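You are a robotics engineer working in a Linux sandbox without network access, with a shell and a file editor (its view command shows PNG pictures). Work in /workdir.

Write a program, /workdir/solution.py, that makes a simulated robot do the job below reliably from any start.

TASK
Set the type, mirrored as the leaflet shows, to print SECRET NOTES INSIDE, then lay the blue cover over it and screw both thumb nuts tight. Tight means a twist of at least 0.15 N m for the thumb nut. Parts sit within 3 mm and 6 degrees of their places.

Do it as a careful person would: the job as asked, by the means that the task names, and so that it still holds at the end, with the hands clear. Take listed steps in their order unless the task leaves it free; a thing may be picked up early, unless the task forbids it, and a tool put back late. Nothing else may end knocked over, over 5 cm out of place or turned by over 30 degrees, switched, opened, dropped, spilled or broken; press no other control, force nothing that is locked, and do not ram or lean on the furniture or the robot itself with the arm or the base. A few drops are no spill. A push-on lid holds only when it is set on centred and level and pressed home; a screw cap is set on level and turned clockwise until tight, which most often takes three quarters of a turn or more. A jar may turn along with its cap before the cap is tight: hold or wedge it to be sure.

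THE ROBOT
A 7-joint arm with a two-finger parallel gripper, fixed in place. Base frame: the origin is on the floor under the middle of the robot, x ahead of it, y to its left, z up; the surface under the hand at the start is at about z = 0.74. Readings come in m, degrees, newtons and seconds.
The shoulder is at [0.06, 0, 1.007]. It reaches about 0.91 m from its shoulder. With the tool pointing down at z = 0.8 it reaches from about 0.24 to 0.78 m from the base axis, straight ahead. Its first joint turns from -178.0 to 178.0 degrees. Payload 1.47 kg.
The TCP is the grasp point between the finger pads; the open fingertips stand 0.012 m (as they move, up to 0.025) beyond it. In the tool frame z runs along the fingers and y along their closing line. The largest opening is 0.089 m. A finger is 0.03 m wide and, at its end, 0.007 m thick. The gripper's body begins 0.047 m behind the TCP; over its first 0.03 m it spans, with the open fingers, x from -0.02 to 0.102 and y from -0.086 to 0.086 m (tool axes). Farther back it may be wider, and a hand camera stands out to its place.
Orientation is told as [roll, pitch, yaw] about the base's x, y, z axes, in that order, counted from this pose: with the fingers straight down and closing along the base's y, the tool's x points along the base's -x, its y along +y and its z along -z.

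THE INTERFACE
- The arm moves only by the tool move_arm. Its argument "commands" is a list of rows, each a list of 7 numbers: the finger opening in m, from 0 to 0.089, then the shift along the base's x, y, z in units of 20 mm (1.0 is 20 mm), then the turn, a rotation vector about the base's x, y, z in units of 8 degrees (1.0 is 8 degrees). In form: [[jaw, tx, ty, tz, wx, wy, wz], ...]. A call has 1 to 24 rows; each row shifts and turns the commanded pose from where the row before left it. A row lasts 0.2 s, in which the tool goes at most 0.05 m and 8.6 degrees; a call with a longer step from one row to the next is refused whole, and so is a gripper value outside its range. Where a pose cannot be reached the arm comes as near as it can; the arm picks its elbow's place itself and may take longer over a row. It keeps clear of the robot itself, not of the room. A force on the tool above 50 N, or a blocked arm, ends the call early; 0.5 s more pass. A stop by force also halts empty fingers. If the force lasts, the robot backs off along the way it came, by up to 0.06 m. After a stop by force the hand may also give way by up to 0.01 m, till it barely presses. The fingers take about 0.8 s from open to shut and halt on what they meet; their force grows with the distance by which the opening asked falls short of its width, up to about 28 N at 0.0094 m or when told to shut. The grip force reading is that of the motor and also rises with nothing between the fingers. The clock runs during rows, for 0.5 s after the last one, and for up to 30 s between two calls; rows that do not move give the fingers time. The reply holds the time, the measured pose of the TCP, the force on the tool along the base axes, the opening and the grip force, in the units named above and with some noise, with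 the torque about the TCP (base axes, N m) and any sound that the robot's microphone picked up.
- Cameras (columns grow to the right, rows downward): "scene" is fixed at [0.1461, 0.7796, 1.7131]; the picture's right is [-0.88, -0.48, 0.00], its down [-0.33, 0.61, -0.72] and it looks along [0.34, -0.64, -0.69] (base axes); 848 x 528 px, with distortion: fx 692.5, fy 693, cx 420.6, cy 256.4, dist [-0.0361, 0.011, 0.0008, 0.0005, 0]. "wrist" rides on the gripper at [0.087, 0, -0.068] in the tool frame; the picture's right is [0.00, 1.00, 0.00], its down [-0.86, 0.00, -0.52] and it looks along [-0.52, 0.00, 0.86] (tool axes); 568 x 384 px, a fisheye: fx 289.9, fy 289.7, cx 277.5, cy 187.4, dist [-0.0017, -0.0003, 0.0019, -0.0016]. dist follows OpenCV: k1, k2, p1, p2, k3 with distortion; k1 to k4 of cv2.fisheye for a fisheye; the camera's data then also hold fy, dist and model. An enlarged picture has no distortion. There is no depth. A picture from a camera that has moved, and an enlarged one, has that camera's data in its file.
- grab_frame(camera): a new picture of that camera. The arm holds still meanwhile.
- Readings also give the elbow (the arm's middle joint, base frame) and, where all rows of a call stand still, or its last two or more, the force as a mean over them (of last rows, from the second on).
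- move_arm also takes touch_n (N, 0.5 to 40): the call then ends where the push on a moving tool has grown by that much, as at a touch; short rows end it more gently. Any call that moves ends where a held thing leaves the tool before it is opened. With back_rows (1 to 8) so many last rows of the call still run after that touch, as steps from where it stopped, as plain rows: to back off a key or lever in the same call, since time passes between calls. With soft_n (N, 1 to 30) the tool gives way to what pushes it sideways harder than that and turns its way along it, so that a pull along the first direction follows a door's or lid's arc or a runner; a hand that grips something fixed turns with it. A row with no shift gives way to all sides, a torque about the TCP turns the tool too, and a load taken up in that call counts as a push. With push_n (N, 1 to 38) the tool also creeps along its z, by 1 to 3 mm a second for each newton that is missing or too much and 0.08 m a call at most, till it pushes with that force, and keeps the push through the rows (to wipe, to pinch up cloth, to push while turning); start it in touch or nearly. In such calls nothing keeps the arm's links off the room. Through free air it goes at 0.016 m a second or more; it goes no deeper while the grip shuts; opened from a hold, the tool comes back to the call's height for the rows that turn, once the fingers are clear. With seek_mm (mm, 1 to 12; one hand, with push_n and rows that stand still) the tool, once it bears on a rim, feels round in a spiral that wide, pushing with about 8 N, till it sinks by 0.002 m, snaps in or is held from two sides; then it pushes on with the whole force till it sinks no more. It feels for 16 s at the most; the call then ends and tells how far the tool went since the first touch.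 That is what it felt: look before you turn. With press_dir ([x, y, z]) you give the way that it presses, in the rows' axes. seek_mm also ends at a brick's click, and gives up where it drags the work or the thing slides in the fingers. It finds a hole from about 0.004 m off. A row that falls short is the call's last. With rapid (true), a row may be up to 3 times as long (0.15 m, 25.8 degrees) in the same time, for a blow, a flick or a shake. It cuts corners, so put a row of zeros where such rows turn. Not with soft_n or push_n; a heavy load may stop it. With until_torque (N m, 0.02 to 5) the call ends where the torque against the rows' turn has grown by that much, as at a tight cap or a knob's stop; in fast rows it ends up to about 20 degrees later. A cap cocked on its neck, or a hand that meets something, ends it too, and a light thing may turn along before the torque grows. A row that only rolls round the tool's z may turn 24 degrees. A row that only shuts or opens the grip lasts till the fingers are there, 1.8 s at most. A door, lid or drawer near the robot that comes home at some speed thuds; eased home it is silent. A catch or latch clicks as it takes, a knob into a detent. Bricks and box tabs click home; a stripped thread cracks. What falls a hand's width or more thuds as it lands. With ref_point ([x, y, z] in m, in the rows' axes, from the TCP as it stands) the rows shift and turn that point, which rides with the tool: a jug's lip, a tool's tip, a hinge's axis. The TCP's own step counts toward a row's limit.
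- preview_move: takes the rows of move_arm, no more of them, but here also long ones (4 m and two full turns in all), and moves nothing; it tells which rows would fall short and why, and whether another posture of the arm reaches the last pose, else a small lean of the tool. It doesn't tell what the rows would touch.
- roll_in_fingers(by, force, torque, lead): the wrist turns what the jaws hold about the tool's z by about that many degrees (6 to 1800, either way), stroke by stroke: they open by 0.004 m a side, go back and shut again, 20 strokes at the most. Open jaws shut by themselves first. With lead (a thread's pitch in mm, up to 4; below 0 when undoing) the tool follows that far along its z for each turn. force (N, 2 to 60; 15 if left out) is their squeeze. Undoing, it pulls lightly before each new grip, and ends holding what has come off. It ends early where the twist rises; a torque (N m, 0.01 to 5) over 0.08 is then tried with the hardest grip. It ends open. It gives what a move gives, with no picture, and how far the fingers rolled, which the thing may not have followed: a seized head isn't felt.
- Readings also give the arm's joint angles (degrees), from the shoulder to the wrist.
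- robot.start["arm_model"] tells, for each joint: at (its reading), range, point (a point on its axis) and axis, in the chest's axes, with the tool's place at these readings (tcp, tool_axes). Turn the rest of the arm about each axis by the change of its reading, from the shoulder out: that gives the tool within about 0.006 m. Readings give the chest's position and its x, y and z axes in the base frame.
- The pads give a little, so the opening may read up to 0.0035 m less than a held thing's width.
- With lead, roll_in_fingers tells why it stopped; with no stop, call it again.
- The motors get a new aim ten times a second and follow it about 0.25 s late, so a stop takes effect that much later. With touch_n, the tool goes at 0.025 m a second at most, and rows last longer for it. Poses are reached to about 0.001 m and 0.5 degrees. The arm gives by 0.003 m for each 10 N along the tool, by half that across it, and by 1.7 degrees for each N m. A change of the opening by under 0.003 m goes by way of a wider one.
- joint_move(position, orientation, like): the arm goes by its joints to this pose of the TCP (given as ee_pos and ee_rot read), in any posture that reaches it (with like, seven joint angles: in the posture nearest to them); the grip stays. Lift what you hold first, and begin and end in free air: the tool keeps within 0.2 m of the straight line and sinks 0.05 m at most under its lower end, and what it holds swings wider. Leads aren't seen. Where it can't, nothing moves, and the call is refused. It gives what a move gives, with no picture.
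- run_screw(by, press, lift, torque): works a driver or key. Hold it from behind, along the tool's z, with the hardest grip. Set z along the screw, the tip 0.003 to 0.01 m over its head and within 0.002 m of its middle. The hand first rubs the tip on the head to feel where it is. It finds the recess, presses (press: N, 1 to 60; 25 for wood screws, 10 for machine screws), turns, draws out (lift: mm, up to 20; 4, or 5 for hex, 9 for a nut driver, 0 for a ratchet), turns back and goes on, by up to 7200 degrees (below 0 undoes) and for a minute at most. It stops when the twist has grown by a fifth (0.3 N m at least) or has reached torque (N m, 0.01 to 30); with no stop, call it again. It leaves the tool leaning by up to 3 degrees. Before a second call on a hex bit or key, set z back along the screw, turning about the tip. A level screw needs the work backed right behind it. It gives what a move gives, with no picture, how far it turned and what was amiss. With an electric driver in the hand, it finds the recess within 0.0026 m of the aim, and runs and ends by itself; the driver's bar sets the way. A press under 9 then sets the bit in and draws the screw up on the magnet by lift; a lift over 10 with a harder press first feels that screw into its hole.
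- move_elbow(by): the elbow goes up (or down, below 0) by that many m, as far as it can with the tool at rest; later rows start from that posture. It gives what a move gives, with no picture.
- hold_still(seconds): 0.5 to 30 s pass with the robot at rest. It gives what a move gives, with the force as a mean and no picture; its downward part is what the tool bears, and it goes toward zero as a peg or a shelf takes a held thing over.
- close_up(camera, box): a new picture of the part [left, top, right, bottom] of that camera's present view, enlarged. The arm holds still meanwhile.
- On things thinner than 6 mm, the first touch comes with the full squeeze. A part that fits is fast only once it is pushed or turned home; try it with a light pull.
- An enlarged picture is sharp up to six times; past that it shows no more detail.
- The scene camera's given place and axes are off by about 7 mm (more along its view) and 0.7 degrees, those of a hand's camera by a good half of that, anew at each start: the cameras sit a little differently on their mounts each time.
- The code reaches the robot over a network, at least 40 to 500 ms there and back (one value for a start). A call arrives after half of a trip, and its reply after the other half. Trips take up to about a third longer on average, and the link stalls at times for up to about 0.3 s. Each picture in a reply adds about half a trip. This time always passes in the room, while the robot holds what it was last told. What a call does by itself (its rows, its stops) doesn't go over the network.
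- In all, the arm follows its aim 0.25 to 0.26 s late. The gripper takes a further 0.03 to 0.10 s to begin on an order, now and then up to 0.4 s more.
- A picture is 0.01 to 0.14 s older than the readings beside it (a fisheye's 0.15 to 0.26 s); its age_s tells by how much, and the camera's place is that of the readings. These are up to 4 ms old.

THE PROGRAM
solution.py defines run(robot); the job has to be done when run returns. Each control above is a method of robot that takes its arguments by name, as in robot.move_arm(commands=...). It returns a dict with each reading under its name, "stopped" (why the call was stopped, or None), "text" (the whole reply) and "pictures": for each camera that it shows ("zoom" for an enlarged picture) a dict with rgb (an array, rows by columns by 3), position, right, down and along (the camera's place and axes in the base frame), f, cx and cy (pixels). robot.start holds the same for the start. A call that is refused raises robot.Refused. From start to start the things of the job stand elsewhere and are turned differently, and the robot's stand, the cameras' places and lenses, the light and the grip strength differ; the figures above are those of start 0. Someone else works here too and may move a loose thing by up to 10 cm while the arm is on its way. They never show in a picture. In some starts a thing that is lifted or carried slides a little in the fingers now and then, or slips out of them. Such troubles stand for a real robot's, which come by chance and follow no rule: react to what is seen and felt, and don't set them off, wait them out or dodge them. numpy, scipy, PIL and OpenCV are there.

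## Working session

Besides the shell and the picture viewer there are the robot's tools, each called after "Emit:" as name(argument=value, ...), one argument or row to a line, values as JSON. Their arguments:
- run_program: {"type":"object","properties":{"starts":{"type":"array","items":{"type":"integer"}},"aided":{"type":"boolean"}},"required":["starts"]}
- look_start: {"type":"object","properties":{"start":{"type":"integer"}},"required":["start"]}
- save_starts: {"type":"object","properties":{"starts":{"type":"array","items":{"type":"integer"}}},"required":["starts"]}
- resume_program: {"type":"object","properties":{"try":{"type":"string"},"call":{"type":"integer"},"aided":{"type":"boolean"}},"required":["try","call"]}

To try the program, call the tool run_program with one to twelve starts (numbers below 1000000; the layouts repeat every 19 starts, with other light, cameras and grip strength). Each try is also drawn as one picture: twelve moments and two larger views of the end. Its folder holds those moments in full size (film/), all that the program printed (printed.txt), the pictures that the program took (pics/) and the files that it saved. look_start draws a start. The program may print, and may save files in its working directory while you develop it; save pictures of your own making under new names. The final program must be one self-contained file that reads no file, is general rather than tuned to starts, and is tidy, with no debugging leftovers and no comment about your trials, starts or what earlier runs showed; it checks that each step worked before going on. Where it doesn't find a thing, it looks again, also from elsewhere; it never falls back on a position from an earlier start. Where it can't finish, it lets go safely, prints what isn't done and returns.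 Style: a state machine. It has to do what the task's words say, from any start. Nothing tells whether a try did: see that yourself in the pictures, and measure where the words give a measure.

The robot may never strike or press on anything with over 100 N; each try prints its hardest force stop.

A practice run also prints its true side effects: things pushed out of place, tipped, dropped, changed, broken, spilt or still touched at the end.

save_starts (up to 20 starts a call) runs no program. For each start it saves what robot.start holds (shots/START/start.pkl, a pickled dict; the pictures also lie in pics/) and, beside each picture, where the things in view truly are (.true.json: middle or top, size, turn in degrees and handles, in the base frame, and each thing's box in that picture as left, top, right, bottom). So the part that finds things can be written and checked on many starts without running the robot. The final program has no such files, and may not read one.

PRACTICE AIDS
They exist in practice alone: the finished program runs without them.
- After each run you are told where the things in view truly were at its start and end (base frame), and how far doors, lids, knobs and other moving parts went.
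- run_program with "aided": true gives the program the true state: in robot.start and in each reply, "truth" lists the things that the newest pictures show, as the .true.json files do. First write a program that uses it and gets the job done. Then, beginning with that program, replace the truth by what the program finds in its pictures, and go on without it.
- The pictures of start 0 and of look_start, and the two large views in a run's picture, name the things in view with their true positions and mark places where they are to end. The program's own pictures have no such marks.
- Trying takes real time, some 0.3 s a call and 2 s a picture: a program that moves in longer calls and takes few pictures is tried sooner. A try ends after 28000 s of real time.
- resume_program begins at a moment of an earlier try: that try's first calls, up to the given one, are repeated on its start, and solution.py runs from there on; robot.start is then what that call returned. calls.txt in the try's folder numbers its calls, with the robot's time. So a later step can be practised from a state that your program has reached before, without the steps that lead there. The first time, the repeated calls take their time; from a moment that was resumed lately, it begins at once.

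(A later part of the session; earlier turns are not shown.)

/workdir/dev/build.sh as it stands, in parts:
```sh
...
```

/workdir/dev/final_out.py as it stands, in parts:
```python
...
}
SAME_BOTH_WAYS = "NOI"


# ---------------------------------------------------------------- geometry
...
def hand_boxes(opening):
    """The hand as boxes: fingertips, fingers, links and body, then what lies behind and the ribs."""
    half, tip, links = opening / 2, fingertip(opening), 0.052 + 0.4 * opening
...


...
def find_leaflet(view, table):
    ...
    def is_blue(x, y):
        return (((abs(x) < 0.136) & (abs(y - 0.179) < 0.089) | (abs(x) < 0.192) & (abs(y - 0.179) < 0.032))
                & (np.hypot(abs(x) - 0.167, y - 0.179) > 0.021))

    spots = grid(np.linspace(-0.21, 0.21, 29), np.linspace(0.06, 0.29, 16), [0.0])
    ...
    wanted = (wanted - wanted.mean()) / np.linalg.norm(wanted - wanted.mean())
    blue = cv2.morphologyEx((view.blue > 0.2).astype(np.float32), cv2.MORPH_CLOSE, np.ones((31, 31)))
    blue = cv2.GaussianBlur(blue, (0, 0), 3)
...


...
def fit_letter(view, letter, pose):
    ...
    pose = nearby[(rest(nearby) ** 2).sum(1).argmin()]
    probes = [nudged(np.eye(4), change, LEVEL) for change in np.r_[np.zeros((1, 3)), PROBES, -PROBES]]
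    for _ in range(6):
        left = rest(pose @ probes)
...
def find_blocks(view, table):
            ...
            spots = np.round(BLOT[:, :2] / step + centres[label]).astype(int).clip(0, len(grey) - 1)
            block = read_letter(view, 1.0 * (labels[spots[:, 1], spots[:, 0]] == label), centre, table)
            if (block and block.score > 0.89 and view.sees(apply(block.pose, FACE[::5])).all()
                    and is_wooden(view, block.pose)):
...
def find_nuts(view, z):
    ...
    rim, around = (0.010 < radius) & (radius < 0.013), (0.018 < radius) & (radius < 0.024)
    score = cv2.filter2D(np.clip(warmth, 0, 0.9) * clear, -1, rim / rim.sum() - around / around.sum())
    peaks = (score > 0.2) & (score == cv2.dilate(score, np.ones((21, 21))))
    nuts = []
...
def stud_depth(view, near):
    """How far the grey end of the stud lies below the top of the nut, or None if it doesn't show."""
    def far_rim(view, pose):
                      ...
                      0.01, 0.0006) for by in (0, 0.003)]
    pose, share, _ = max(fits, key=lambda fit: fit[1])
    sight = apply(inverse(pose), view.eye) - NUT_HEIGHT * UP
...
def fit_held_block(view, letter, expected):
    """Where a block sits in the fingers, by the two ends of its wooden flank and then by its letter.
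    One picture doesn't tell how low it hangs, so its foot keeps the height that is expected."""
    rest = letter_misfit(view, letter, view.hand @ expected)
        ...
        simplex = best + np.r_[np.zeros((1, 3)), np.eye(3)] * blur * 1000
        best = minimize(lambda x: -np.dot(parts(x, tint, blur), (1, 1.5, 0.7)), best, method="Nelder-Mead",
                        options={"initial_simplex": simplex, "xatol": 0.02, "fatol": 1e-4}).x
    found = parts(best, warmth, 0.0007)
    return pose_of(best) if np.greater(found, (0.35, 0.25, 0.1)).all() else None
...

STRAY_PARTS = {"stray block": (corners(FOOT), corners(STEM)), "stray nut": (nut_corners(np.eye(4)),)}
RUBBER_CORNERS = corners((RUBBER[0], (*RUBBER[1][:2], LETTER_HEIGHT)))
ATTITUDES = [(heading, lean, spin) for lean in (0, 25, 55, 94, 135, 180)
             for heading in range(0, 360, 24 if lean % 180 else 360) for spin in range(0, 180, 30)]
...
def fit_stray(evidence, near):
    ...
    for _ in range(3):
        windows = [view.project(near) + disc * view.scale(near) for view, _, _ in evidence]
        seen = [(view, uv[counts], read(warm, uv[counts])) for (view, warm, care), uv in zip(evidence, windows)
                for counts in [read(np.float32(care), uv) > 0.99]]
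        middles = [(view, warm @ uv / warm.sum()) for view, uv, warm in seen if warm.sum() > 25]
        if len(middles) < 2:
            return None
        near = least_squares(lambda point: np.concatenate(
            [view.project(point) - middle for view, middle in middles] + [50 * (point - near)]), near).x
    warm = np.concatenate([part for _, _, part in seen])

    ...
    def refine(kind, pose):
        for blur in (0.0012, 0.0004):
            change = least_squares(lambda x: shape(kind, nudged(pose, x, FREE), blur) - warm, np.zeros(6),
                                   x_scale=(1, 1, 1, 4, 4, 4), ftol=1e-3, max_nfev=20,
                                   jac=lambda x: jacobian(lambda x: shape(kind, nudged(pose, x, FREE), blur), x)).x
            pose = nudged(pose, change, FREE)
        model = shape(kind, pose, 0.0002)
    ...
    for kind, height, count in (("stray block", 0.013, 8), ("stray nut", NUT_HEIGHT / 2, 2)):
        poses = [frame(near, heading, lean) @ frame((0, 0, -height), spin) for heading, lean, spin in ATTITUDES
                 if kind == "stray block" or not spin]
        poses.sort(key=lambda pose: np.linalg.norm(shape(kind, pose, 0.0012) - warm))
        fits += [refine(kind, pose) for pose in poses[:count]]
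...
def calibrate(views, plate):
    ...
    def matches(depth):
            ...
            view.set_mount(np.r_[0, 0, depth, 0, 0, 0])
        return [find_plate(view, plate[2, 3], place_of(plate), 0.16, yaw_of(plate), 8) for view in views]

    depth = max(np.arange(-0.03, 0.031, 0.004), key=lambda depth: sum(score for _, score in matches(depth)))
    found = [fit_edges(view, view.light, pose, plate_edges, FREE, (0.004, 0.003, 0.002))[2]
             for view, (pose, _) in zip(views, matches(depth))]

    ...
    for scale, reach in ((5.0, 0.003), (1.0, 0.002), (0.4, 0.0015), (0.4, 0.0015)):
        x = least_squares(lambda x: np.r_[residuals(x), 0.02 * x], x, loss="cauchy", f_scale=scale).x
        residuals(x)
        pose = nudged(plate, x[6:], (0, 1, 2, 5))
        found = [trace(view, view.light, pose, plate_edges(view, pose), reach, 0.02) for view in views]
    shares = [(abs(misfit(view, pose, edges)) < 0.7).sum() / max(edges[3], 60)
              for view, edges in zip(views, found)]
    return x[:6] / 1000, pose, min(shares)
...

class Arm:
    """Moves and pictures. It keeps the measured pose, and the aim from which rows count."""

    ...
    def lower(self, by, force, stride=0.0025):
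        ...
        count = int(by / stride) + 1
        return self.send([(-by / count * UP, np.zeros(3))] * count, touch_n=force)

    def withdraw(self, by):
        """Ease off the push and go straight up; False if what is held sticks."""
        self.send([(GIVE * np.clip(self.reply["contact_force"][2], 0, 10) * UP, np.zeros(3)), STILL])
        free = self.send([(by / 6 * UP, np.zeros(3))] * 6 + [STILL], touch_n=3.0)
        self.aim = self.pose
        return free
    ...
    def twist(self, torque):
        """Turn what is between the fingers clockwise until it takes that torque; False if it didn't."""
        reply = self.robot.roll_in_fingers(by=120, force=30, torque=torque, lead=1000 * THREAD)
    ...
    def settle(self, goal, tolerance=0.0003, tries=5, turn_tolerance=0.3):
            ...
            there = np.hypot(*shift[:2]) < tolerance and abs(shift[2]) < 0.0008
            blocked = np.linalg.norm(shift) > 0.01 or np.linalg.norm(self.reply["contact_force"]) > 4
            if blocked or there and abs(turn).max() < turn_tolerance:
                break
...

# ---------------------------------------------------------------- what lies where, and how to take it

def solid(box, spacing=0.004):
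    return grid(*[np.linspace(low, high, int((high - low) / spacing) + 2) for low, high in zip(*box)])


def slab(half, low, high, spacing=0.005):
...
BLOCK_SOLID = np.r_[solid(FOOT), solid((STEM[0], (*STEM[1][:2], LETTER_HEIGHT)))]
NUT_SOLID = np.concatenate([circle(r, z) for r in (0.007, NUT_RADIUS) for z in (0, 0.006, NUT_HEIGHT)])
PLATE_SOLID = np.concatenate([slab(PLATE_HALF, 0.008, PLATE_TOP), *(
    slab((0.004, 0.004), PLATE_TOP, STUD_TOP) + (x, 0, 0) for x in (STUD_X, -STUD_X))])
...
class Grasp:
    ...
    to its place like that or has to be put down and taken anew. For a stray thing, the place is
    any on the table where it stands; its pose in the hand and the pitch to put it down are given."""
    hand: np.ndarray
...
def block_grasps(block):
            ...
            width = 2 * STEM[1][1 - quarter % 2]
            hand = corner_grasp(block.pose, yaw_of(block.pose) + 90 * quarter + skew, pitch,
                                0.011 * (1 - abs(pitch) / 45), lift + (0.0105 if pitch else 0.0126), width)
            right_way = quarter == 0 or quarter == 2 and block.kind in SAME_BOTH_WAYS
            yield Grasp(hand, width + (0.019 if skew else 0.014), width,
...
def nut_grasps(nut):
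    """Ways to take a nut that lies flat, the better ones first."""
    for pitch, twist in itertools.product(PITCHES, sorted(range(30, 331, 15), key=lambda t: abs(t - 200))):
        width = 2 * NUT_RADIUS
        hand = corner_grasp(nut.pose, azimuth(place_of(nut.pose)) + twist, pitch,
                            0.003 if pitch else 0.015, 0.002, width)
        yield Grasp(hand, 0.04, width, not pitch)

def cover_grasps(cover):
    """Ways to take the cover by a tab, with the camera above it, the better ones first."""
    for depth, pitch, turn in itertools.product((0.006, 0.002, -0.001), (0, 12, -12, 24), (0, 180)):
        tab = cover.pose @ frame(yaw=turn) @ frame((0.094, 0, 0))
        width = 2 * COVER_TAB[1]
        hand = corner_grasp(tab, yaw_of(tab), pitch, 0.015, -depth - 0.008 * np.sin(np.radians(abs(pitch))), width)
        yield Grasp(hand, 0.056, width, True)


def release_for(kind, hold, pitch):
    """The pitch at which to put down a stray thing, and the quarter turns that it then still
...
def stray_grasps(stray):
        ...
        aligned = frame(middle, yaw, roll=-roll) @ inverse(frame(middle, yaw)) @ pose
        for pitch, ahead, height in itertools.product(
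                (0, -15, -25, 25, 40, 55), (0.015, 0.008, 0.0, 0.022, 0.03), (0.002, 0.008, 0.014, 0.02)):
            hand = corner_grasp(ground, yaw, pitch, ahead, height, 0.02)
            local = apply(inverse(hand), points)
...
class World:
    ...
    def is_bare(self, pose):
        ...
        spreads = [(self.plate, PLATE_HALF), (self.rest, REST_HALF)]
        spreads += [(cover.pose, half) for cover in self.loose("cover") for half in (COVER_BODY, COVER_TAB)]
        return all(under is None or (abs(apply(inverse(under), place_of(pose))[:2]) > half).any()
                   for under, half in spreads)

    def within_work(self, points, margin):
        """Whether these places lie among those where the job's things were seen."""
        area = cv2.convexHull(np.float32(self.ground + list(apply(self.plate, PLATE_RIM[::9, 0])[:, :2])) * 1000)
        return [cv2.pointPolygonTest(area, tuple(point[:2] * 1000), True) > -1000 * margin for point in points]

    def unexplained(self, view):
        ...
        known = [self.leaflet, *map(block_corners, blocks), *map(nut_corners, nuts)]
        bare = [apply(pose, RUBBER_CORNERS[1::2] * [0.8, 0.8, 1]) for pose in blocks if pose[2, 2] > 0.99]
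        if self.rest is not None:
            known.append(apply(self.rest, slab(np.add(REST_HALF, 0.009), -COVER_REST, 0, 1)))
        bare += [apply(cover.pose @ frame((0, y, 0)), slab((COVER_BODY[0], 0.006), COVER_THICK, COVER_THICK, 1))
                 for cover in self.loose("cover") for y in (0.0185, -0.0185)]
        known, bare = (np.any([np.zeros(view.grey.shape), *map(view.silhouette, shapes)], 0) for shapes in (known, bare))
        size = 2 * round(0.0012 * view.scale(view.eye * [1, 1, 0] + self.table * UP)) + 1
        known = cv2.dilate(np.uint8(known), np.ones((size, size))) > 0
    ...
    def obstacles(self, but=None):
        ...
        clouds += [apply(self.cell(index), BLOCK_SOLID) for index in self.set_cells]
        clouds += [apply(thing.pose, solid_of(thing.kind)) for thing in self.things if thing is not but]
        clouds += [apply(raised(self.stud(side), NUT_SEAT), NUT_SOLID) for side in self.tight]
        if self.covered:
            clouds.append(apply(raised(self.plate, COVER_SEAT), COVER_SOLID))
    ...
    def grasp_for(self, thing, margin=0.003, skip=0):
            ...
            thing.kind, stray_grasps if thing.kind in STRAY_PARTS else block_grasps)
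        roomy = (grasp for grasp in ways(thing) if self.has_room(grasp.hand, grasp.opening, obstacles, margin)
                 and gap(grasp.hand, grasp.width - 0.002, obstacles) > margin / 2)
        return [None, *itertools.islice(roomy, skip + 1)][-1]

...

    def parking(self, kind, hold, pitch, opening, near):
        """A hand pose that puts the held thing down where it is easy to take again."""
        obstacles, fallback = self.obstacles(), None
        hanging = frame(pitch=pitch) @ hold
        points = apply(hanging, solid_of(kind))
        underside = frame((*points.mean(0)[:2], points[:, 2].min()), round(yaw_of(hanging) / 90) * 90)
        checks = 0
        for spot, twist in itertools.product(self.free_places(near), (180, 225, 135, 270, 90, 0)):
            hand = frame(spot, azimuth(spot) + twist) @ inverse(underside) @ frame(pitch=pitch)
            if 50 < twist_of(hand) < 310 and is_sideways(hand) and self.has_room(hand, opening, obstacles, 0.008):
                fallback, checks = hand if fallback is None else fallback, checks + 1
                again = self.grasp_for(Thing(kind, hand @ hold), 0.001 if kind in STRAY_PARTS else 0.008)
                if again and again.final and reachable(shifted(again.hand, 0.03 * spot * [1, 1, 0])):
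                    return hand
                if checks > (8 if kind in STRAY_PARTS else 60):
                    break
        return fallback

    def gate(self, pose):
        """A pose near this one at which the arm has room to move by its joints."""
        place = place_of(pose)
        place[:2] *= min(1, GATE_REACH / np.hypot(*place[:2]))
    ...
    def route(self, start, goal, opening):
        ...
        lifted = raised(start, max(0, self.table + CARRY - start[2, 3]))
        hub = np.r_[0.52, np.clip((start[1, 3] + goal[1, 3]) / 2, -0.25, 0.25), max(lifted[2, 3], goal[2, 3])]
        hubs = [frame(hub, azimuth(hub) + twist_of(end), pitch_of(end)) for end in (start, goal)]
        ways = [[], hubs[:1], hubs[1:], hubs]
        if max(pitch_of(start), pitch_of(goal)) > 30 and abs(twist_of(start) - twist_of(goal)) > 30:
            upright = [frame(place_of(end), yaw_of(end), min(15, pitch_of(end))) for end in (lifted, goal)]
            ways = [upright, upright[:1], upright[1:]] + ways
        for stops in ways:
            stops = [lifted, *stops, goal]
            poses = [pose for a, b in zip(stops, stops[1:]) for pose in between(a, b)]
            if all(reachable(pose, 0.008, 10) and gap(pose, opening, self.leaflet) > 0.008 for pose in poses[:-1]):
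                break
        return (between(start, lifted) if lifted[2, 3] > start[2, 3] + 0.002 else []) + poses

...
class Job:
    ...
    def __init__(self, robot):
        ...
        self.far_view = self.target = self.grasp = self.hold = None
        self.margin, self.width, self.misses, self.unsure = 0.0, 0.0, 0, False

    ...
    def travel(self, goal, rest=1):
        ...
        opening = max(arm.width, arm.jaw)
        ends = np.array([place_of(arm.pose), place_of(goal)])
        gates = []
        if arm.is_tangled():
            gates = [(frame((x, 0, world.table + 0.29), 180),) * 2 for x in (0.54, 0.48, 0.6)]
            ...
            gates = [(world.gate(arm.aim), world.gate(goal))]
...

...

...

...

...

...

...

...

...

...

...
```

```bash
cd /workdir && cat > dev/tidy1.py <<'EOF'
import sys; sys.path.insert(0,'dev')
from ed import *
sub(A,'"""The hand as boxes: fingertips, fingers, links and body, then what lies behind and the ribs."""',
      '"""The hand as boxes: fingertips, fingers, links, body, what lies behind, and the ribs."""')
sub(B,'''        return (((abs(x) < 0.136) & (abs(y - 0.179) < 0.089) | (abs(x) < 0.192) & (abs(y - 0.179) < 0.032))
                & (np.hypot(abs(x) - 0.167, y - 0.179) > 0.021))
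''','''        x, y = abs(x), abs(y - 0.179)
        return (((x < 0.136) & (y < 0.089) | (x < 0.192) & (y < 0.032))
                & (np.hypot(x - 0.167, y) > 0.021))
''')
sub(B,'cv2.morphologyEx((view.blue > 0.2).astype(np.float32), cv2.MORPH_CLOSE','cv2.morphologyEx(np.float32(view.blue > 0.2), cv2.MORPH_CLOSE')
sub(B,'''    probes = [nudged(np.eye(4), change, LEVEL) for change in np.r_[np.zeros((1, 3)), PROBES, -PROBES]]
''','''    probes = [nudged(np.eye(4), change, LEVEL) for change in (np.zeros(3), *PROBES, *-PROBES)]
''')
sub(B,'''            block = read_letter(view, 1.0 * (labels[spots[:, 1], spots[:, 0]] == label), centre, table)
''','''            blot = 1.0 * (labels[spots[:, 1], spots[:, 0]] == label)
            block = read_letter(view, blot, centre, table)
''')
sub(B,'''    score = cv2.filter2D(np.clip(warmth, 0, 0.9) * clear, -1, rim / rim.sum() - around / around.sum())
''','''    stencil = rim / rim.sum() - around / around.sum()
    score = cv2.filter2D(np.clip(warmth, 0, 0.9) * clear, -1, stencil)
''')
sub(B,'''"""How far the grey end of the stud lies below the top of the nut, or None if it doesn't show."""''',
      '''"""How far the stud's grey end lies below the top of the nut, or None if it doesn't show."""''')
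sub(B,'''    """Where a block sits in the fingers, by the two ends of its wooden flank and then by its letter.
    One picture doesn't tell how low it hangs, so its foot keeps the height that is expected."""''',
'''    """Where a block sits in the fingers, by the two ends of its wooden flank and by its letter.
    One picture doesn't tell how low it hangs, so its foot keeps the height that is expected."""''')
sub(B,'''        best = minimize(lambda x: -np.dot(parts(x, tint, blur), (1, 1.5, 0.7)), best, method="Nelder-Mead",
                        options={"initial_simplex": simplex, "xatol": 0.02, "fatol": 1e-4}).x
''','''        options = {"initial_simplex": simplex, "xatol": 0.02, "fatol": 1e-4}
        best = minimize(lambda x: -np.dot(parts(x, tint, blur), (1, 1.5, 0.7)), best,
                        method="Nelder-Mead", options=options).x
''')
sub(B,'''STRAY_PARTS = {"stray block": (corners(FOOT), corners(STEM)), "stray nut": (nut_corners(np.eye(4)),)}
''','''STRAY_PARTS = {"stray block": (corners(FOOT), corners(STEM)),
               "stray nut": (nut_corners(np.eye(4)),)}
''')
sub(B,'''        windows = [view.project(near) + disc * view.scale(near) for view, _, _ in evidence]
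        seen = [(view, uv[counts], read(warm, uv[counts])) for (view, warm, care), uv in zip(evidence, windows)
                for counts in [read(np.float32(care), uv) > 0.99]]
''','''        seen = []
        for view, warm, counts in evidence:
            uv = view.project(near) + disc * view.scale(near)
            uv = uv[read(np.float32(counts), uv) > 0.99]
            seen.append((view, uv, read(warm, uv)))
''')
sub(B,'''        near = least_squares(lambda point: np.concatenate(
            [view.project(point) - middle for view, middle in middles] + [50 * (point - near)]), near).x
''','''        near = least_squares(lambda point: np.concatenate(
            [*(view.project(point) - uv for view, uv in middles), 50 * (point - near)]), near).x
''')
sub(B,'''            change = least_squares(lambda x: shape(kind, nudged(pose, x, FREE), blur) - warm, np.zeros(6),
                                   x_scale=(1, 1, 1, 4, 4, 4), ftol=1e-3, max_nfev=20,
                                   jac=lambda x: jacobian(lambda x: shape(kind, nudged(pose, x, FREE), blur), x)).x
''','''            def rest(x):
                return shape(kind, nudged(pose, x, FREE), blur) - warm

            change = least_squares(rest, np.zeros(6), lambda x: jacobian(rest, x),
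                                   x_scale=(1, 1, 1, 4, 4, 4), ftol=1e-3, max_nfev=20).x
''')
sub(B,'''        poses = [frame(near, heading, lean) @ frame((0, 0, -height), spin) for heading, lean, spin in ATTITUDES
                 if kind == "stray block" or not spin]
''','''        poses = [frame(near, heading, lean) @ frame((0, 0, -height), spin)
                 for heading, lean, spin in ATTITUDES if kind == "stray block" or not spin]
''')
sub(B,'''        return [find_plate(view, plate[2, 3], place_of(plate), 0.16, yaw_of(plate), 8) for view in views]
''','''        return [find_plate(view, plate[2, 3], place_of(plate), 0.16, yaw_of(plate), 8)
                for view in views]
''')
sub(B,'''    depth = max(np.arange(-0.03, 0.031, 0.004), key=lambda depth: sum(score for _, score in matches(depth)))
''','''    depth = max(np.arange(-0.03, 0.031, 0.004),
                key=lambda depth: sum(score for _, score in matches(depth)))
''')
sub(B,'''        x = least_squares(lambda x: np.r_[residuals(x), 0.02 * x], x, loss="cauchy", f_scale=scale).x
''','''        x = least_squares(lambda x: np.r_[residuals(x), 0.02 * x], x,
                          loss="cauchy", f_scale=scale).x
''')
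sub(B,'''        found = [trace(view, view.light, pose, plate_edges(view, pose), reach, 0.02) for view in views]
''','''        found = [trace(view, view.light, pose, plate_edges(view, pose), reach, 0.02)
                 for view in views]
''')
sub(C,'''        self.send([(GIVE * np.clip(self.reply["contact_force"][2], 0, 10) * UP, np.zeros(3)), STILL])
        free = self.send([(by / 6 * UP, np.zeros(3))] * 6 + [STILL], touch_n=3.0)
''','''        self.send([upward(GIVE * np.clip(self.reply["contact_force"][2], 0, 10)), STILL])
        free = self.send([upward(by / 6)] * 6 + [STILL], touch_n=3.0)
''')
sub(C,'[(-by / count * UP, np.zeros(3))] * count','[upward(-by / count)] * count')
sub(C,'''class Arm:
''','''def upward(by):
    """A row that goes straight up, or down below 0."""
    return by * UP, np.zeros(3)


class Arm:
''')
sub(C,'''"""Turn what is between the fingers clockwise until it takes that torque; False if it didn't."""''',
      '''"""Turn what is between the fingers clockwise; False if it didn't take that torque."""''')
sub(C,'''            blocked = np.linalg.norm(shift) > 0.01 or np.linalg.norm(self.reply["contact_force"]) > 4
''','''            force = np.linalg.norm(self.reply["contact_force"])
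            blocked = np.linalg.norm(shift) > 0.01 or force > 4
''')
sub(D,'# ---------------------------------------------------------------- what lies where, and how to take it','# ---------------------------------------------------------------- what lies where, and grasps')
sub(D,'''    return grid(*[np.linspace(low, high, int((high - low) / spacing) + 2) for low, high in zip(*box)])
''','''    return grid(*[np.linspace(low, high, int((high - low) / spacing) + 2)
                  for low, high in zip(*box)])
''')
sub(D,'''NUT_SOLID = np.concatenate([circle(r, z) for r in (0.007, NUT_RADIUS) for z in (0, 0.006, NUT_HEIGHT)])
''','''NUT_SOLID = np.concatenate([circle(radius, z) for radius in (0.007, NUT_RADIUS)
                            for z in (0, 0.006, NUT_HEIGHT)])
''')
sub(D,'''    any on the table where it stands; its pose in the hand and the pitch to put it down are given."""''',
      '''    any at which it stands; its pose in the hand and the pitch to put it down at are given."""''')
sub(D,'''            hand = corner_grasp(block.pose, yaw_of(block.pose) + 90 * quarter + skew, pitch,
                                0.011 * (1 - abs(pitch) / 45), lift + (0.0105 if pitch else 0.0126), width)
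''','''            ahead, height = 0.011 * (1 - abs(pitch) / 45), lift + (0.0105 if pitch else 0.0126)
            hand = corner_grasp(block.pose, yaw_of(block.pose) + 90 * quarter + skew, pitch,
                                ahead, height, width)
''')
sub(D,'''    for pitch, twist in itertools.product(PITCHES, sorted(range(30, 331, 15), key=lambda t: abs(t - 200))):
        width = 2 * NUT_RADIUS
''','''    width = 2 * NUT_RADIUS
    twists = sorted(range(30, 331, 15), key=lambda twist: abs(twist - 200))
    for pitch, twist in itertools.product(PITCHES, twists):
''')
sub(D,'''    for depth, pitch, turn in itertools.product((0.006, 0.002, -0.001), (0, 12, -12, 24), (0, 180)):
        tab = cover.pose @ frame(yaw=turn) @ frame((0.094, 0, 0))
        width = 2 * COVER_TAB[1]
        hand = corner_grasp(tab, yaw_of(tab), pitch, 0.015, -depth - 0.008 * np.sin(np.radians(abs(pitch))), width)
        yield Grasp(hand, 0.056, width, True)
''','''    width = 2 * COVER_TAB[1]
    for depth, pitch, turn in itertools.product((0.006, 0.002, -0.001), (0, 12, -12, 24), (0, 180)):
        tab = cover.pose @ frame(yaw=turn) @ frame((0.094, 0, 0))
        height = -depth - 0.008 * np.sin(np.radians(abs(pitch)))
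        yield Grasp(corner_grasp(tab, yaw_of(tab), pitch, 0.015, height, width), 0.056, width, True)
''')
sub(D,'''        for pitch, ahead, height in itertools.product(
                (0, -15, -25, 25, 40, 55), (0.015, 0.008, 0.0, 0.022, 0.03), (0.002, 0.008, 0.014, 0.02)):
''','''        for pitch, ahead, height in itertools.product((0, -15, -25, 25, 40, 55),
                                                      (0.015, 0.008, 0.0, 0.022, 0.03),
                                                      (0.002, 0.008, 0.014, 0.02)):
''')
sub(D,'''        spreads += [(cover.pose, half) for cover in self.loose("cover") for half in (COVER_BODY, COVER_TAB)]
''','''        spreads += [(cover.pose, half) for cover in self.loose("cover")
                    for half in (COVER_BODY, COVER_TAB)]
''')
sub(D,'''        area = cv2.convexHull(np.float32(self.ground + list(apply(self.plate, PLATE_RIM[::9, 0])[:, :2])) * 1000)
        return [cv2.pointPolygonTest(area, tuple(point[:2] * 1000), True) > -1000 * margin for point in points]
''','''        ground = self.ground + list(apply(self.plate, PLATE_RIM[::9, 0])[:, :2])
        area = cv2.convexHull(np.float32(ground) * 1000)
        return [cv2.pointPolygonTest(area, tuple(point[:2] * 1000), True) > -1000 * margin
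                for point in points]
''')
sub(D,'''        bare = [apply(pose, RUBBER_CORNERS[1::2] * [0.8, 0.8, 1]) for pose in blocks if pose[2, 2] > 0.99]
''','''        bare = [apply(pose, RUBBER_CORNERS[1::2] * [0.8, 0.8, 1])
                for pose in blocks if pose[2, 2] > 0.99]
''')
sub(D,'''        bare += [apply(cover.pose @ frame((0, y, 0)), slab((COVER_BODY[0], 0.006), COVER_THICK, COVER_THICK, 1))
                 for cover in self.loose("cover") for y in (0.0185, -0.0185)]
        known, bare = (np.any([np.zeros(view.grey.shape), *map(view.silhouette, shapes)], 0) for shapes in (known, bare))
''','''        bar = slab((COVER_BODY[0], 0.006), COVER_THICK, COVER_THICK, 1)
        bare += [apply(cover.pose, bar + (0, y, 0))
                 for cover in self.loose("cover") for y in (0.0185, -0.0185)]
        known, bare = (np.any([np.zeros(view.grey.shape), *map(view.silhouette, shapes)], 0)
                       for shapes in (known, bare))
''')
sub(D,'''        clouds += [apply(thing.pose, solid_of(thing.kind)) for thing in self.things if thing is not but]
''','''        clouds += [apply(thing.pose, solid_of(thing.kind))
                   for thing in self.things if thing is not but]
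''')
sub(D,'''        roomy = (grasp for grasp in ways(thing) if self.has_room(grasp.hand, grasp.opening, obstacles, margin)
''','''        roomy = (grasp for grasp in ways(thing)
                 if self.has_room(grasp.hand, grasp.opening, obstacles, margin)
''')
method(D,'parking','''
    def parking(self, kind, hold, pitch, opening, near):
        """A hand pose that puts the held thing down where it is easy to take again."""
        obstacles, fallback, checks = self.obstacles(), None, 0
        margin, patience = (0.001, 8) if kind in STRAY_PARTS else (0.008, 60)
        hanging = frame(pitch=pitch) @ hold
        points = apply(hanging, solid_of(kind))
        underside = frame((*points.mean(0)[:2], points[:, 2].min()),
                          round(yaw_of(hanging) / 90) * 90)
        for spot, twist in itertools.product(self.free_places(near), (180, 225, 135, 270, 90, 0)):
            hand = frame(spot, azimuth(spot) + twist) @ inverse(underside) @ frame(pitch=pitch)
            if (50 < twist_of(hand) < 310 and is_sideways(hand)
                    and self.has_room(hand, opening, obstacles, 0.008)):
                fallback, checks = hand if fallback is None else fallback, checks + 1
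                again, outward = self.grasp_for(Thing(kind, hand @ hold), margin), spot * [1, 1, 0]
                if again and again.final and reachable(shifted(again.hand, 0.03 * outward)):
                    return hand
                if checks > patience:
                    break
        return fallback
''')
sub(D,'''        hub = np.r_[0.52, np.clip((start[1, 3] + goal[1, 3]) / 2, -0.25, 0.25), max(lifted[2, 3], goal[2, 3])]
''','''        hub = np.r_[0.52, np.clip((start[1, 3] + goal[1, 3]) / 2, -0.25, 0.25),
                    max(lifted[2, 3], goal[2, 3])]
''')
sub(D,'''            upright = [frame(place_of(end), yaw_of(end), min(15, pitch_of(end))) for end in (lifted, goal)]
''','''            upright = [frame(place_of(end), yaw_of(end), min(15, pitch_of(end)))
                       for end in (lifted, goal)]
''')
sub(D,'''            if all(reachable(pose, 0.008, 10) and gap(pose, opening, self.leaflet) > 0.008 for pose in poses[:-1]):
''','''            if all(reachable(pose, 0.008, 10) and gap(pose, opening, self.leaflet) > 0.008
                   for pose in poses[:-1]):
''')
sub(E,'''        ends = np.array([place_of(arm.pose), place_of(goal)])
''','''        x, y, z = np.transpose([place_of(arm.pose), place_of(goal)])
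''')
sub(E,'''            gates = [(frame((x, 0, world.table + 0.29), 180),) * 2 for x in (0.54, 0.48, 0.6)]
        elif ends[:, 2].max() > world.table + GATE_HEIGHT and np.hypot(*ends.T[:2]).min() < GATE_REACH:
''','''            gates = [(frame((out, 0, world.table + 0.29), 180),) * 2 for out in (0.54, 0.48, 0.6)]
        elif z.max() > world.table + GATE_HEIGHT and np.hypot(x, y).min() < GATE_REACH:
''')
sub(E,'''        pose = self.arm.aim
        goal = frame((*pose[:2, 3], max(pose[2, 3], self.world.table + CARRY)), yaw_of(pose), pitch_of(pose))
        return self.arm.go(goal, rest=1)
''','''        pose = self.arm.aim
        height = max(pose[2, 3], self.world.table + CARRY)
        return self.arm.go(frame((*pose[:2, 3], height), yaw_of(pose), pitch_of(pose)), rest=1)
''')
sub(E,'''        pose = camera_over([x + aside[0] + 0.004 * (20 - pitch), y + aside[1], world.table + height], 180, pitch)
''','''        eye = [x + aside[0] + 0.004 * (20 - pitch), y + aside[1], world.table + height]
        pose = camera_over(eye, 180, pitch)
''')
sub(E,'''        while (not reachable(pose) or gap(pose, OPEN, world.leaflet) < 0.03) and np.hypot(*pose[:2, 3]) > 0.35:
''','''        while (np.hypot(*pose[:2, 3]) > 0.35
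               and (not reachable(pose) or gap(pose, OPEN, world.leaflet) < 0.03)):
''')
sub(E,'''        covers = [cover.pose for cover in world.loose("cover")] + [raised(world.plate, COVER_SEAT)] * world.covered
''','''        covers = [cover.pose for cover in world.loose("cover")]
        covers += [raised(world.plate, COVER_SEAT)] * world.covered
''')
sub(E,'''            for pose in (before, find_plate(view, world.table, (x, y), 0.28, yaw_of(before), 50)[0]):
                world.plate = pose
''','''            match, _ = find_plate(view, world.table, (x, y), 0.28, yaw_of(before), 50)
            for pose in (before, match):
                world.plate = pose
''')
sub(E,'''                if world.within_work([blob], 0.2)[0] and all(
                        np.linalg.norm(blob - other) > 0.025 for other in world.blobs + world.foreign):
''','''                new = all(np.linalg.norm(blob - old) > 0.025 for old in world.blobs + world.foreign)
                if new and world.within_work([blob], 0.2)[0]:
''')
sub(E,'"""Find the cover in a picture: on its seat, or at about one of these heights over the table."""','"""Find the cover in a picture: on its seat, or at about one of these heights."""')
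sub(E,'''            pose, share, found = fit_edges(view, view.blue, guess, cover_edges, FREE, (0.005, 0.003, 0.0015), 0.01)
''','''            pose, share, found = fit_edges(view, view.blue, guess, cover_edges, FREE,
                                           (0.005, 0.003, 0.0015), 0.01)
''')
sub(E,'''                far, near = (camera_over(middle + reach * sight, yaw, pitch) for reach in (0.25, 0.15))
''','''                far, near = (camera_over(middle + way * sight, yaw, pitch) for way in (0.25, 0.15))
''')
sub(E,'''        rows = (((0.76, 33), (0.57, 22), (0.38, 14)), ((0.82, 40), (0.66, 28), (0.48, 18), (0.32, 10)))[turn % 2]
''','''        rows = (((0.76, 33), (0.57, 22), (0.38, 14)),
                ((0.82, 40), (0.66, 28), (0.48, 18), (0.32, 10)))[turn % 2]
''')
sub(E,'''        world = self.world
        self.arm.jaw, self.hold, self.unsure = OPEN, None, False
''','''        self.arm.jaw, self.hold, self.unsure = OPEN, None, False
''')
sub(E,'''        world.things = [thing for thing in world.things
                        if thing.kind not in (*GLYPHS, "nut") or apart(thing.pose, frame(blob)) > 0.025]
''','''        world.things = [thing for thing in world.things
                        if thing.kind not in SMALL_KINDS or apart(thing.pose, frame(blob)) > 0.025]
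''')
sub(E,'''        if self.plan([thing for thing in world.things if thing.kind in (*GLYPHS, "nut")
                      and apart(thing.pose, hemmed.pose) < 0.045]):
''','''        if self.plan([thing for thing in world.things
                      if thing.kind in SMALL_KINDS and apart(thing.pose, hemmed.pose) < 0.045]):
''')
sub(A,'''SAME_BOTH_WAYS = "NOI"
''','''SAME_BOTH_WAYS = "NOI"
SMALL_KINDS = (*GLYPHS, "nut")
''')
sub(E,'''        world.blobs = [other for other in world.blobs if np.linalg.norm(other - place_of(stray.pose)) > 0.03]
''','''        world.blobs = [other for other in world.blobs
                       if np.linalg.norm(other - place_of(stray.pose)) > 0.03]
''')
sub(E,'''        for self.margin in (0.003, 0.0005):
            options = [(thing, self.world.grasp_for(thing, self.margin, 2 * self.misses)) for thing in things]
''','''        for margin in (0.003, 0.0005):
            options = [(thing, self.world.grasp_for(thing, margin, 2 * self.misses))
                       for thing in things]
''')
sub(E,'self.margin, self.width, self.misses, self.unsure = 0.0, 0.0, 0, False','self.width, self.misses, self.unsure = 0.0, 0, False')
sub(E,'''        seen = [thing for thing in seen if thing and thing.kind == kind and apart(thing.pose, self.target.pose) < 0.012]
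''','''        seen = [thing for thing in seen
                if thing and thing.kind == kind and apart(thing.pose, self.target.pose) < 0.012]
''')
sub(E,'''        if not (-0.004 < self.width - grasp.width < 0.002 if exact else abs(self.width - grasp.width) < 0.009):
''','''        least, most = (-0.004, 0.002) if exact else (-0.009, 0.009)
        if not least < self.width - grasp.width < most:
''')
sub(E,'''        return self.holding() and arm.pose[2, 3] < hand[2, 3] + 0.015 and apart(arm.pose, hand) < 0.01
''','''        down = arm.pose[2, 3] < hand[2, 3] + 0.015 and apart(arm.pose, hand) < 0.01
        return down and self.holding()
''')
sub(E,'''        hand = world.parking(kind, self.hold, pitch, self.width + 0.014, 0.3 * place_of(world.plate) + 0.7 * place_of(arm.pose))
''','''        near = 0.3 * place_of(world.plate) + 0.7 * place_of(arm.pose)
        hand = world.parking(kind, self.hold, pitch, self.width + 0.014, near)
''')
method(E,'insert','''
    def insert(self, seated):
        """Lower the block into its cell, feeling for the cell if it meets the rim. False if it was
        lifted off again; one that sticks stays, since pulling it would lift the plate."""
        arm, depth = self.arm, PLATE_TOP - CELL_FLOOR

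        def proud():
            return arm.pose[2, 3] - seated[2, 3]

        ready = raised(seated, depth + 0.002)
        if arm.feel(ready, 4.0):
            arm.settle(ready)
            log("aim error", (place_of(arm.pose) - place_of(ready)) * 1000)  #DBG
            arm.lower(depth + 0.007, 5.0)
        log("insert", (place_of(arm.pose) - place_of(seated)) * 1000)  #DBG
        rim, calm = proud(), True
        if self.holding() and 0.0025 < rim < depth + 0.002:
            arm.lower(0.008, 9.0, 0.001)
            log("press", (place_of(arm.pose) - place_of(seated)) * 1000)  #DBG
        if self.holding() and max(0.0025, rim - 0.004) < proud() < depth + 0.002:
            calm = arm.seek(2.5)
            log("seek", (place_of(arm.pose) - place_of(seated)) * 1000)  #DBG
        if self.holding() and calm and proud() < max(0.0025, rim - 0.005):
            return True
        if rim > 0.0025:
            self.hold = raised(self.hold, np.clip(depth + 0.0003 - rim, -0.008, 0.002))
        return not arm.withdraw(0.012) and self.holding()
''')
sub(E,'''        return pose if likeness > 0.85 and apart(pose, near) < 0.0025 and abs(wrap(yaw_of(pose) - yaw_of(near))) < 6 else None
''','''        in_place = apart(pose, near) < 0.0025 and abs(wrap(yaw_of(pose) - yaw_of(near))) < 6
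        return pose if in_place and likeness > 0.85 else None
''')
sub(E,'''        view = self.look_down(x, y, 0.24, 25, 165, ((0, 0), (-0.03, 0.04), (0.02, -0.04), (0, 0))[turn])
''','''        aside = ((0, 0), (-0.03, 0.04), (0.02, -0.04), (0, 0))[turn]
        view = self.look_down(x, y, 0.24, 25, 165, aside)
''')
sub(E,'''        after = [index for index in world.type if any(other < index and CELLS[other][2] == CELLS[index][2] for other in wrong)]
''','''        after = [index for index in world.type
                 if any(other < index and CELLS[other][2] == CELLS[index][2] for other in wrong)]
''')
sub(E,'"""Nudge the blocks that lean in their cells upright, between the very tips of the fingers."""','"""Nudge the blocks that lean in their cells upright, between the tips of the fingers."""')
sub(E,'arm.send([(0.003 * UP, np.zeros(3))] * 4)','arm.send([upward(0.003)] * 4)')
sub(F,'''"""Bring the plate's pose up to date by the letters; False if too few are where they were."""''','''"""Bring the plate's pose up to date by the letters; False if too few are in place."""''')
sub(F,'''        fit = least_squares(lambda x: 1000 * (apply(nudged(world.plate, x, LEVEL), stood) - seen)[:, :2].ravel(),
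                            np.zeros(3), loss="cauchy", f_scale=0.3)
''','''        fit = least_squares(
            lambda x: 1000 * (apply(nudged(world.plate, x, LEVEL), stood) - seen)[:, :2].ravel(),
            np.zeros(3), loss="cauchy", f_scale=0.3)
''')
sub(F,'''        hands = [self.world.plate @ frame((0, 0, COVER_SEAT + height), yaw) @ inverse(self.hold) for yaw in (0, 180)]
''','''        hands = [self.world.plate @ frame((0, 0, COVER_SEAT + height), yaw) @ inverse(self.hold)
                 for yaw in (0, 180)]
''')
sub(F,'''        view = arm.feel(self.cover_hand(0.029), 3.0, rest=2) and self.holding() and self.fit_held_cover()
''','''        there = arm.feel(self.cover_hand(0.029), 3.0, rest=2) and self.holding()
        view = there and self.fit_held_cover()
''')
sub(F,'''        hand = min(hands, key=lambda hand: (not reachable(hand), abs(twist_of(hand) - twist_of(arm.pose))))
''','''        hand = min(hands, key=lambda hand: (not reachable(hand),
                                            abs(twist_of(hand) - twist_of(arm.pose))))
''')
sub(F,'''"""The hand pose, ready to turn clockwise, in which the TCP is so high over the stud's foot."""''','''"""The hand pose, ready to turn clockwise, with the TCP so high over the stud's foot."""''')
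sub(F,'''            if share > 0.4 and (apart(hold, self.hold) < 0.0013 or self.tries["missed the stud"] % 2):
''','''            likely = apart(hold, self.hold) < 0.0013 or self.tries["missed the stud"] % 2
            if share > 0.4 and likely:
''')
sub(F,'"""Turn the nut under a light push, and try with a light pull whether the thread has taken it."""','"""Turn the nut under a light push, and try by a light pull whether the thread took it."""')
sub(F,'''        undone = {f"{len(CELLS) - len(world.set_cells)} blocks are not set": self.next_cell() is not None,
                  "the cover is not on": not world.covered,
                  f"{2 - len(world.tight)} thumb nuts are not tight": len(world.tight) < 2}
        print(f"Stopped: {reason}. Not done: " + ", ".join(text for text in undone if undone[text]) + ".")

''','''        blocks, nuts = len(CELLS) - len(world.set_cells), 2 - len(world.tight)
        steps = {f"setting {blocks} of the blocks": blocks, "laying the cover": not world.covered,
                 f"tightening {nuts} of the thumb nuts": nuts}
        undone = ", ".join(step for step, left in steps.items() if left)
        print(f"Stopped: {reason}. Not done: {undone or 'the last look at the work'}.")


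''')
sub(F,'pose, share, found = max(fits, key=lambda fit: fit[1])','pose, share, _ = max(fits, key=lambda fit: fit[1])')
sub(F,'"share", share, found[3], "at"','"share", share, "at"')
sub(F,'''            pose, share, found = fit_edges(view, view.tint / 200, view.hand @ self.hold, nut_edges,
                                           (freedom,), (0.005, 0.002, 0.0015), 0.01, 0.0006)''','''            pose, share, _ = fit_edges(view, view.tint / 200, view.hand @ self.hold, nut_edges,
                                       (freedom,), (0.005, 0.002, 0.0015), 0.01, 0.0006)''')
sub(F,'place_of(self.hold) * 1000, share, found[3])','place_of(self.hold) * 1000, share)')
sub(F,'arm.send([(0.0045 * UP, np.zeros(3))] + [STILL] * 3)','arm.send([upward(0.0045)] + [STILL] * 3)')
sub(F,'''            arm.send([(-0.002 * UP, np.zeros(3))])
            self.hold''','''            arm.send([upward(-0.002)])
            self.hold''')
sub(F,'arm.send([(0.006 * UP, np.zeros(3))] * 2 + [STILL])','arm.send([upward(0.006)] * 2 + [STILL])')
sub(F,'arm.send([(-0.002 * UP, np.zeros(3))])','arm.send([upward(-0.002)])')
EOF
python3 dev/tidy1.py && python3 dev/final.py; grep -nE '^.{101,}$' src/*.py | grep -v '#DBG' | sed 's/^src\///'; sed -n 18,30p dev/final_out.py
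```

```text
2077 lines; over 100: 0
undefined set()
from scipy.spatial.transform import Rotation
from scipy.special import expit

# The robot
SHOULDER = np.array([0.06, 0.0, 1.007])
WRIST_BACK, WRIST_OFFSET, WRIST_REACH = 0.2468, 0.076, 0.638
CAMERA_AT = np.array([-0.0865, 0.0, 0.0678])
CAMERA_AXES = np.array([[0.0, 1.0, 0.0], [0.85596, 0.0, 0.51704], [0.51704, 0.0, -0.85596]])
OPEN, GIVE, RIB = 0.089, 0.0003, 0.008
CARRY, APPROACH = 0.095, 0.065
GATE_HEIGHT, GATE_REACH = 0.17, 0.58
UP = np.array([0.0, 0.0, 1.0])
STILL = (np.zeros(3), np.zeros(3))
```

```bash
cd /workdir && cat > dev/x10.py <<'EOF'

# dev: walk through the rare branches
def _rare():
    done = set()
    def once(key):
        new = key not in done; done.add(key); return new
    def wrap_state(name, hook):
        orig = getattr(Job, name)
        def state(self):
            return hook(self) or orig(self)
        state.__name__ = name; setattr(Job, name, state)
    def choose(self):
        w = self.world
        if len(w.set_cells) == 2 and not w.blobs and once('nut'):
            log("SCATTER clear nut")
            if self.plan(w.loose('nut')): return self.fetch
        if len(w.set_cells) == 3 and not w.blobs and once('block'):
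            log("SCATTER clear block")
            if self.plan(w.loose('D')): return self.fetch
    def lay_cover(self):
        if once('cover'):
            log("SCATTER cover back"); return self.put_back
    def thread_nut(self):
        if not self.world.tight and once('n1'):
            log("SCATTER nut loose on stud"); self.arm.grip(0.036); return self.dropped
    def turn_nut(self):
        if self.world.tight and once('n2'):
            log("SCATTER nut threaded"); self.arm.grip(0.036); return self.dropped
    for f in (choose, lay_cover, thread_nut, turn_nut): wrap_state(f.__name__, f)
_rare()
EOF
cat > dev/x11.py <<'EOF'

# dev: give up with a block in the fingers
def _stuck(self):
    raise Stuck("testing")
_stuck.__name__ = 'set_block'
Job.insert = lambda self, seated: _stuck(self)
EOF
sh dev/build.sh dev/x11.py
```

```text
built
```

Emit:
run_program(
  starts=[4],
)

```text
start 4: the program ran to its end; ended at 166 s after 84 calls; force stops 0; side effects: none; picture: runs/033_start4/film.png
truly, at the start (base frame, m): type block middle [0.521, 0.106, 0.756], turned -166.0 degrees; type block middle [0.355, -0.271, 0.756], turned 32.0 degrees; type block middle [0.366, 0.202, 0.756], turned 131.0 degrees; type block middle [0.428, -0.407, 0.756], turned -26.0 degrees; type block middle [0.505, -0.26, 0.756], turned 60.0 degrees; type block middle [0.428, 0.026, 0.756], turned 44.0 degrees; type block middle [0.737, -0.304, 0.756], turned -5.0 degrees; type block middle [0.606, -0.236, 0.756], turned -10.0 degrees; type block middle [0.634, 0.114, 0.756], turned 157.0 degrees; type block middle [0.488, 0.284, 0.756], turned -65.0 degrees; type block middle [0.575, -0.429, 0.756], turned -63.0 degrees; type block middle [0.417, -0.102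, 0.756], turned 17.0 degrees; type block middle [0.651, -0.33, 0.756], turned 132.0 degrees; type block middle [0.419, -0.047, 0.756], turned 115.0 degrees; type block middle [0.528, 0.222, 0.756], turned -84.0 degrees; type block middle [0.646, 0.214, 0.756], turned -17.0 degrees
truly, at the end (base frame, m): type block middle [0.521, 0.106, 0.756], turned -166.0 degrees; type block middle [0.355, -0.271, 0.756], turned 32.0 degrees; type block middle [0.366, 0.202, 0.756], turned 131.0 degrees; type block middle [0.428, -0.407, 0.756], turned -26.0 degrees; type block middle [0.505, -0.26, 0.756], turned 60.0 degrees; type block middle [0.428, 0.026, 0.756], turned 44.0 degrees; type block middle [0.737, -0.304, 0.756], turned -5.0 degrees; type block middle [0.606, -0.236, 0.756], turned -10.0 degrees; type block middle [0.634, 0.114, 0.756], turned 157.0 degrees; type block middle [0.488, 0.284, 0.756], turned -65.0 degrees; type block middle [0.575, -0.429, 0.756], turned -63.0 degrees; type block middle [0.417, -0.102, 0.756], turned 17.0 degrees; type block middle [0.651, -0.33, 0.756], turned 132.0 degrees; type block middle [0.414, -0.176, 0.756], turned 160.0 degrees; type block middle [0.528, 0.222, 0.756], turned -84.0 degrees; type block middle [0.646, 0.214, 0.756], turned -17.0 degrees
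Stopped: testing. Not done: setting 17 of the blocks, laying the cover, tightening 2 of the thumb nuts.
```

```bash
cd /workdir && sh dev/build.sh dev/x10.py
```

```text
built
```

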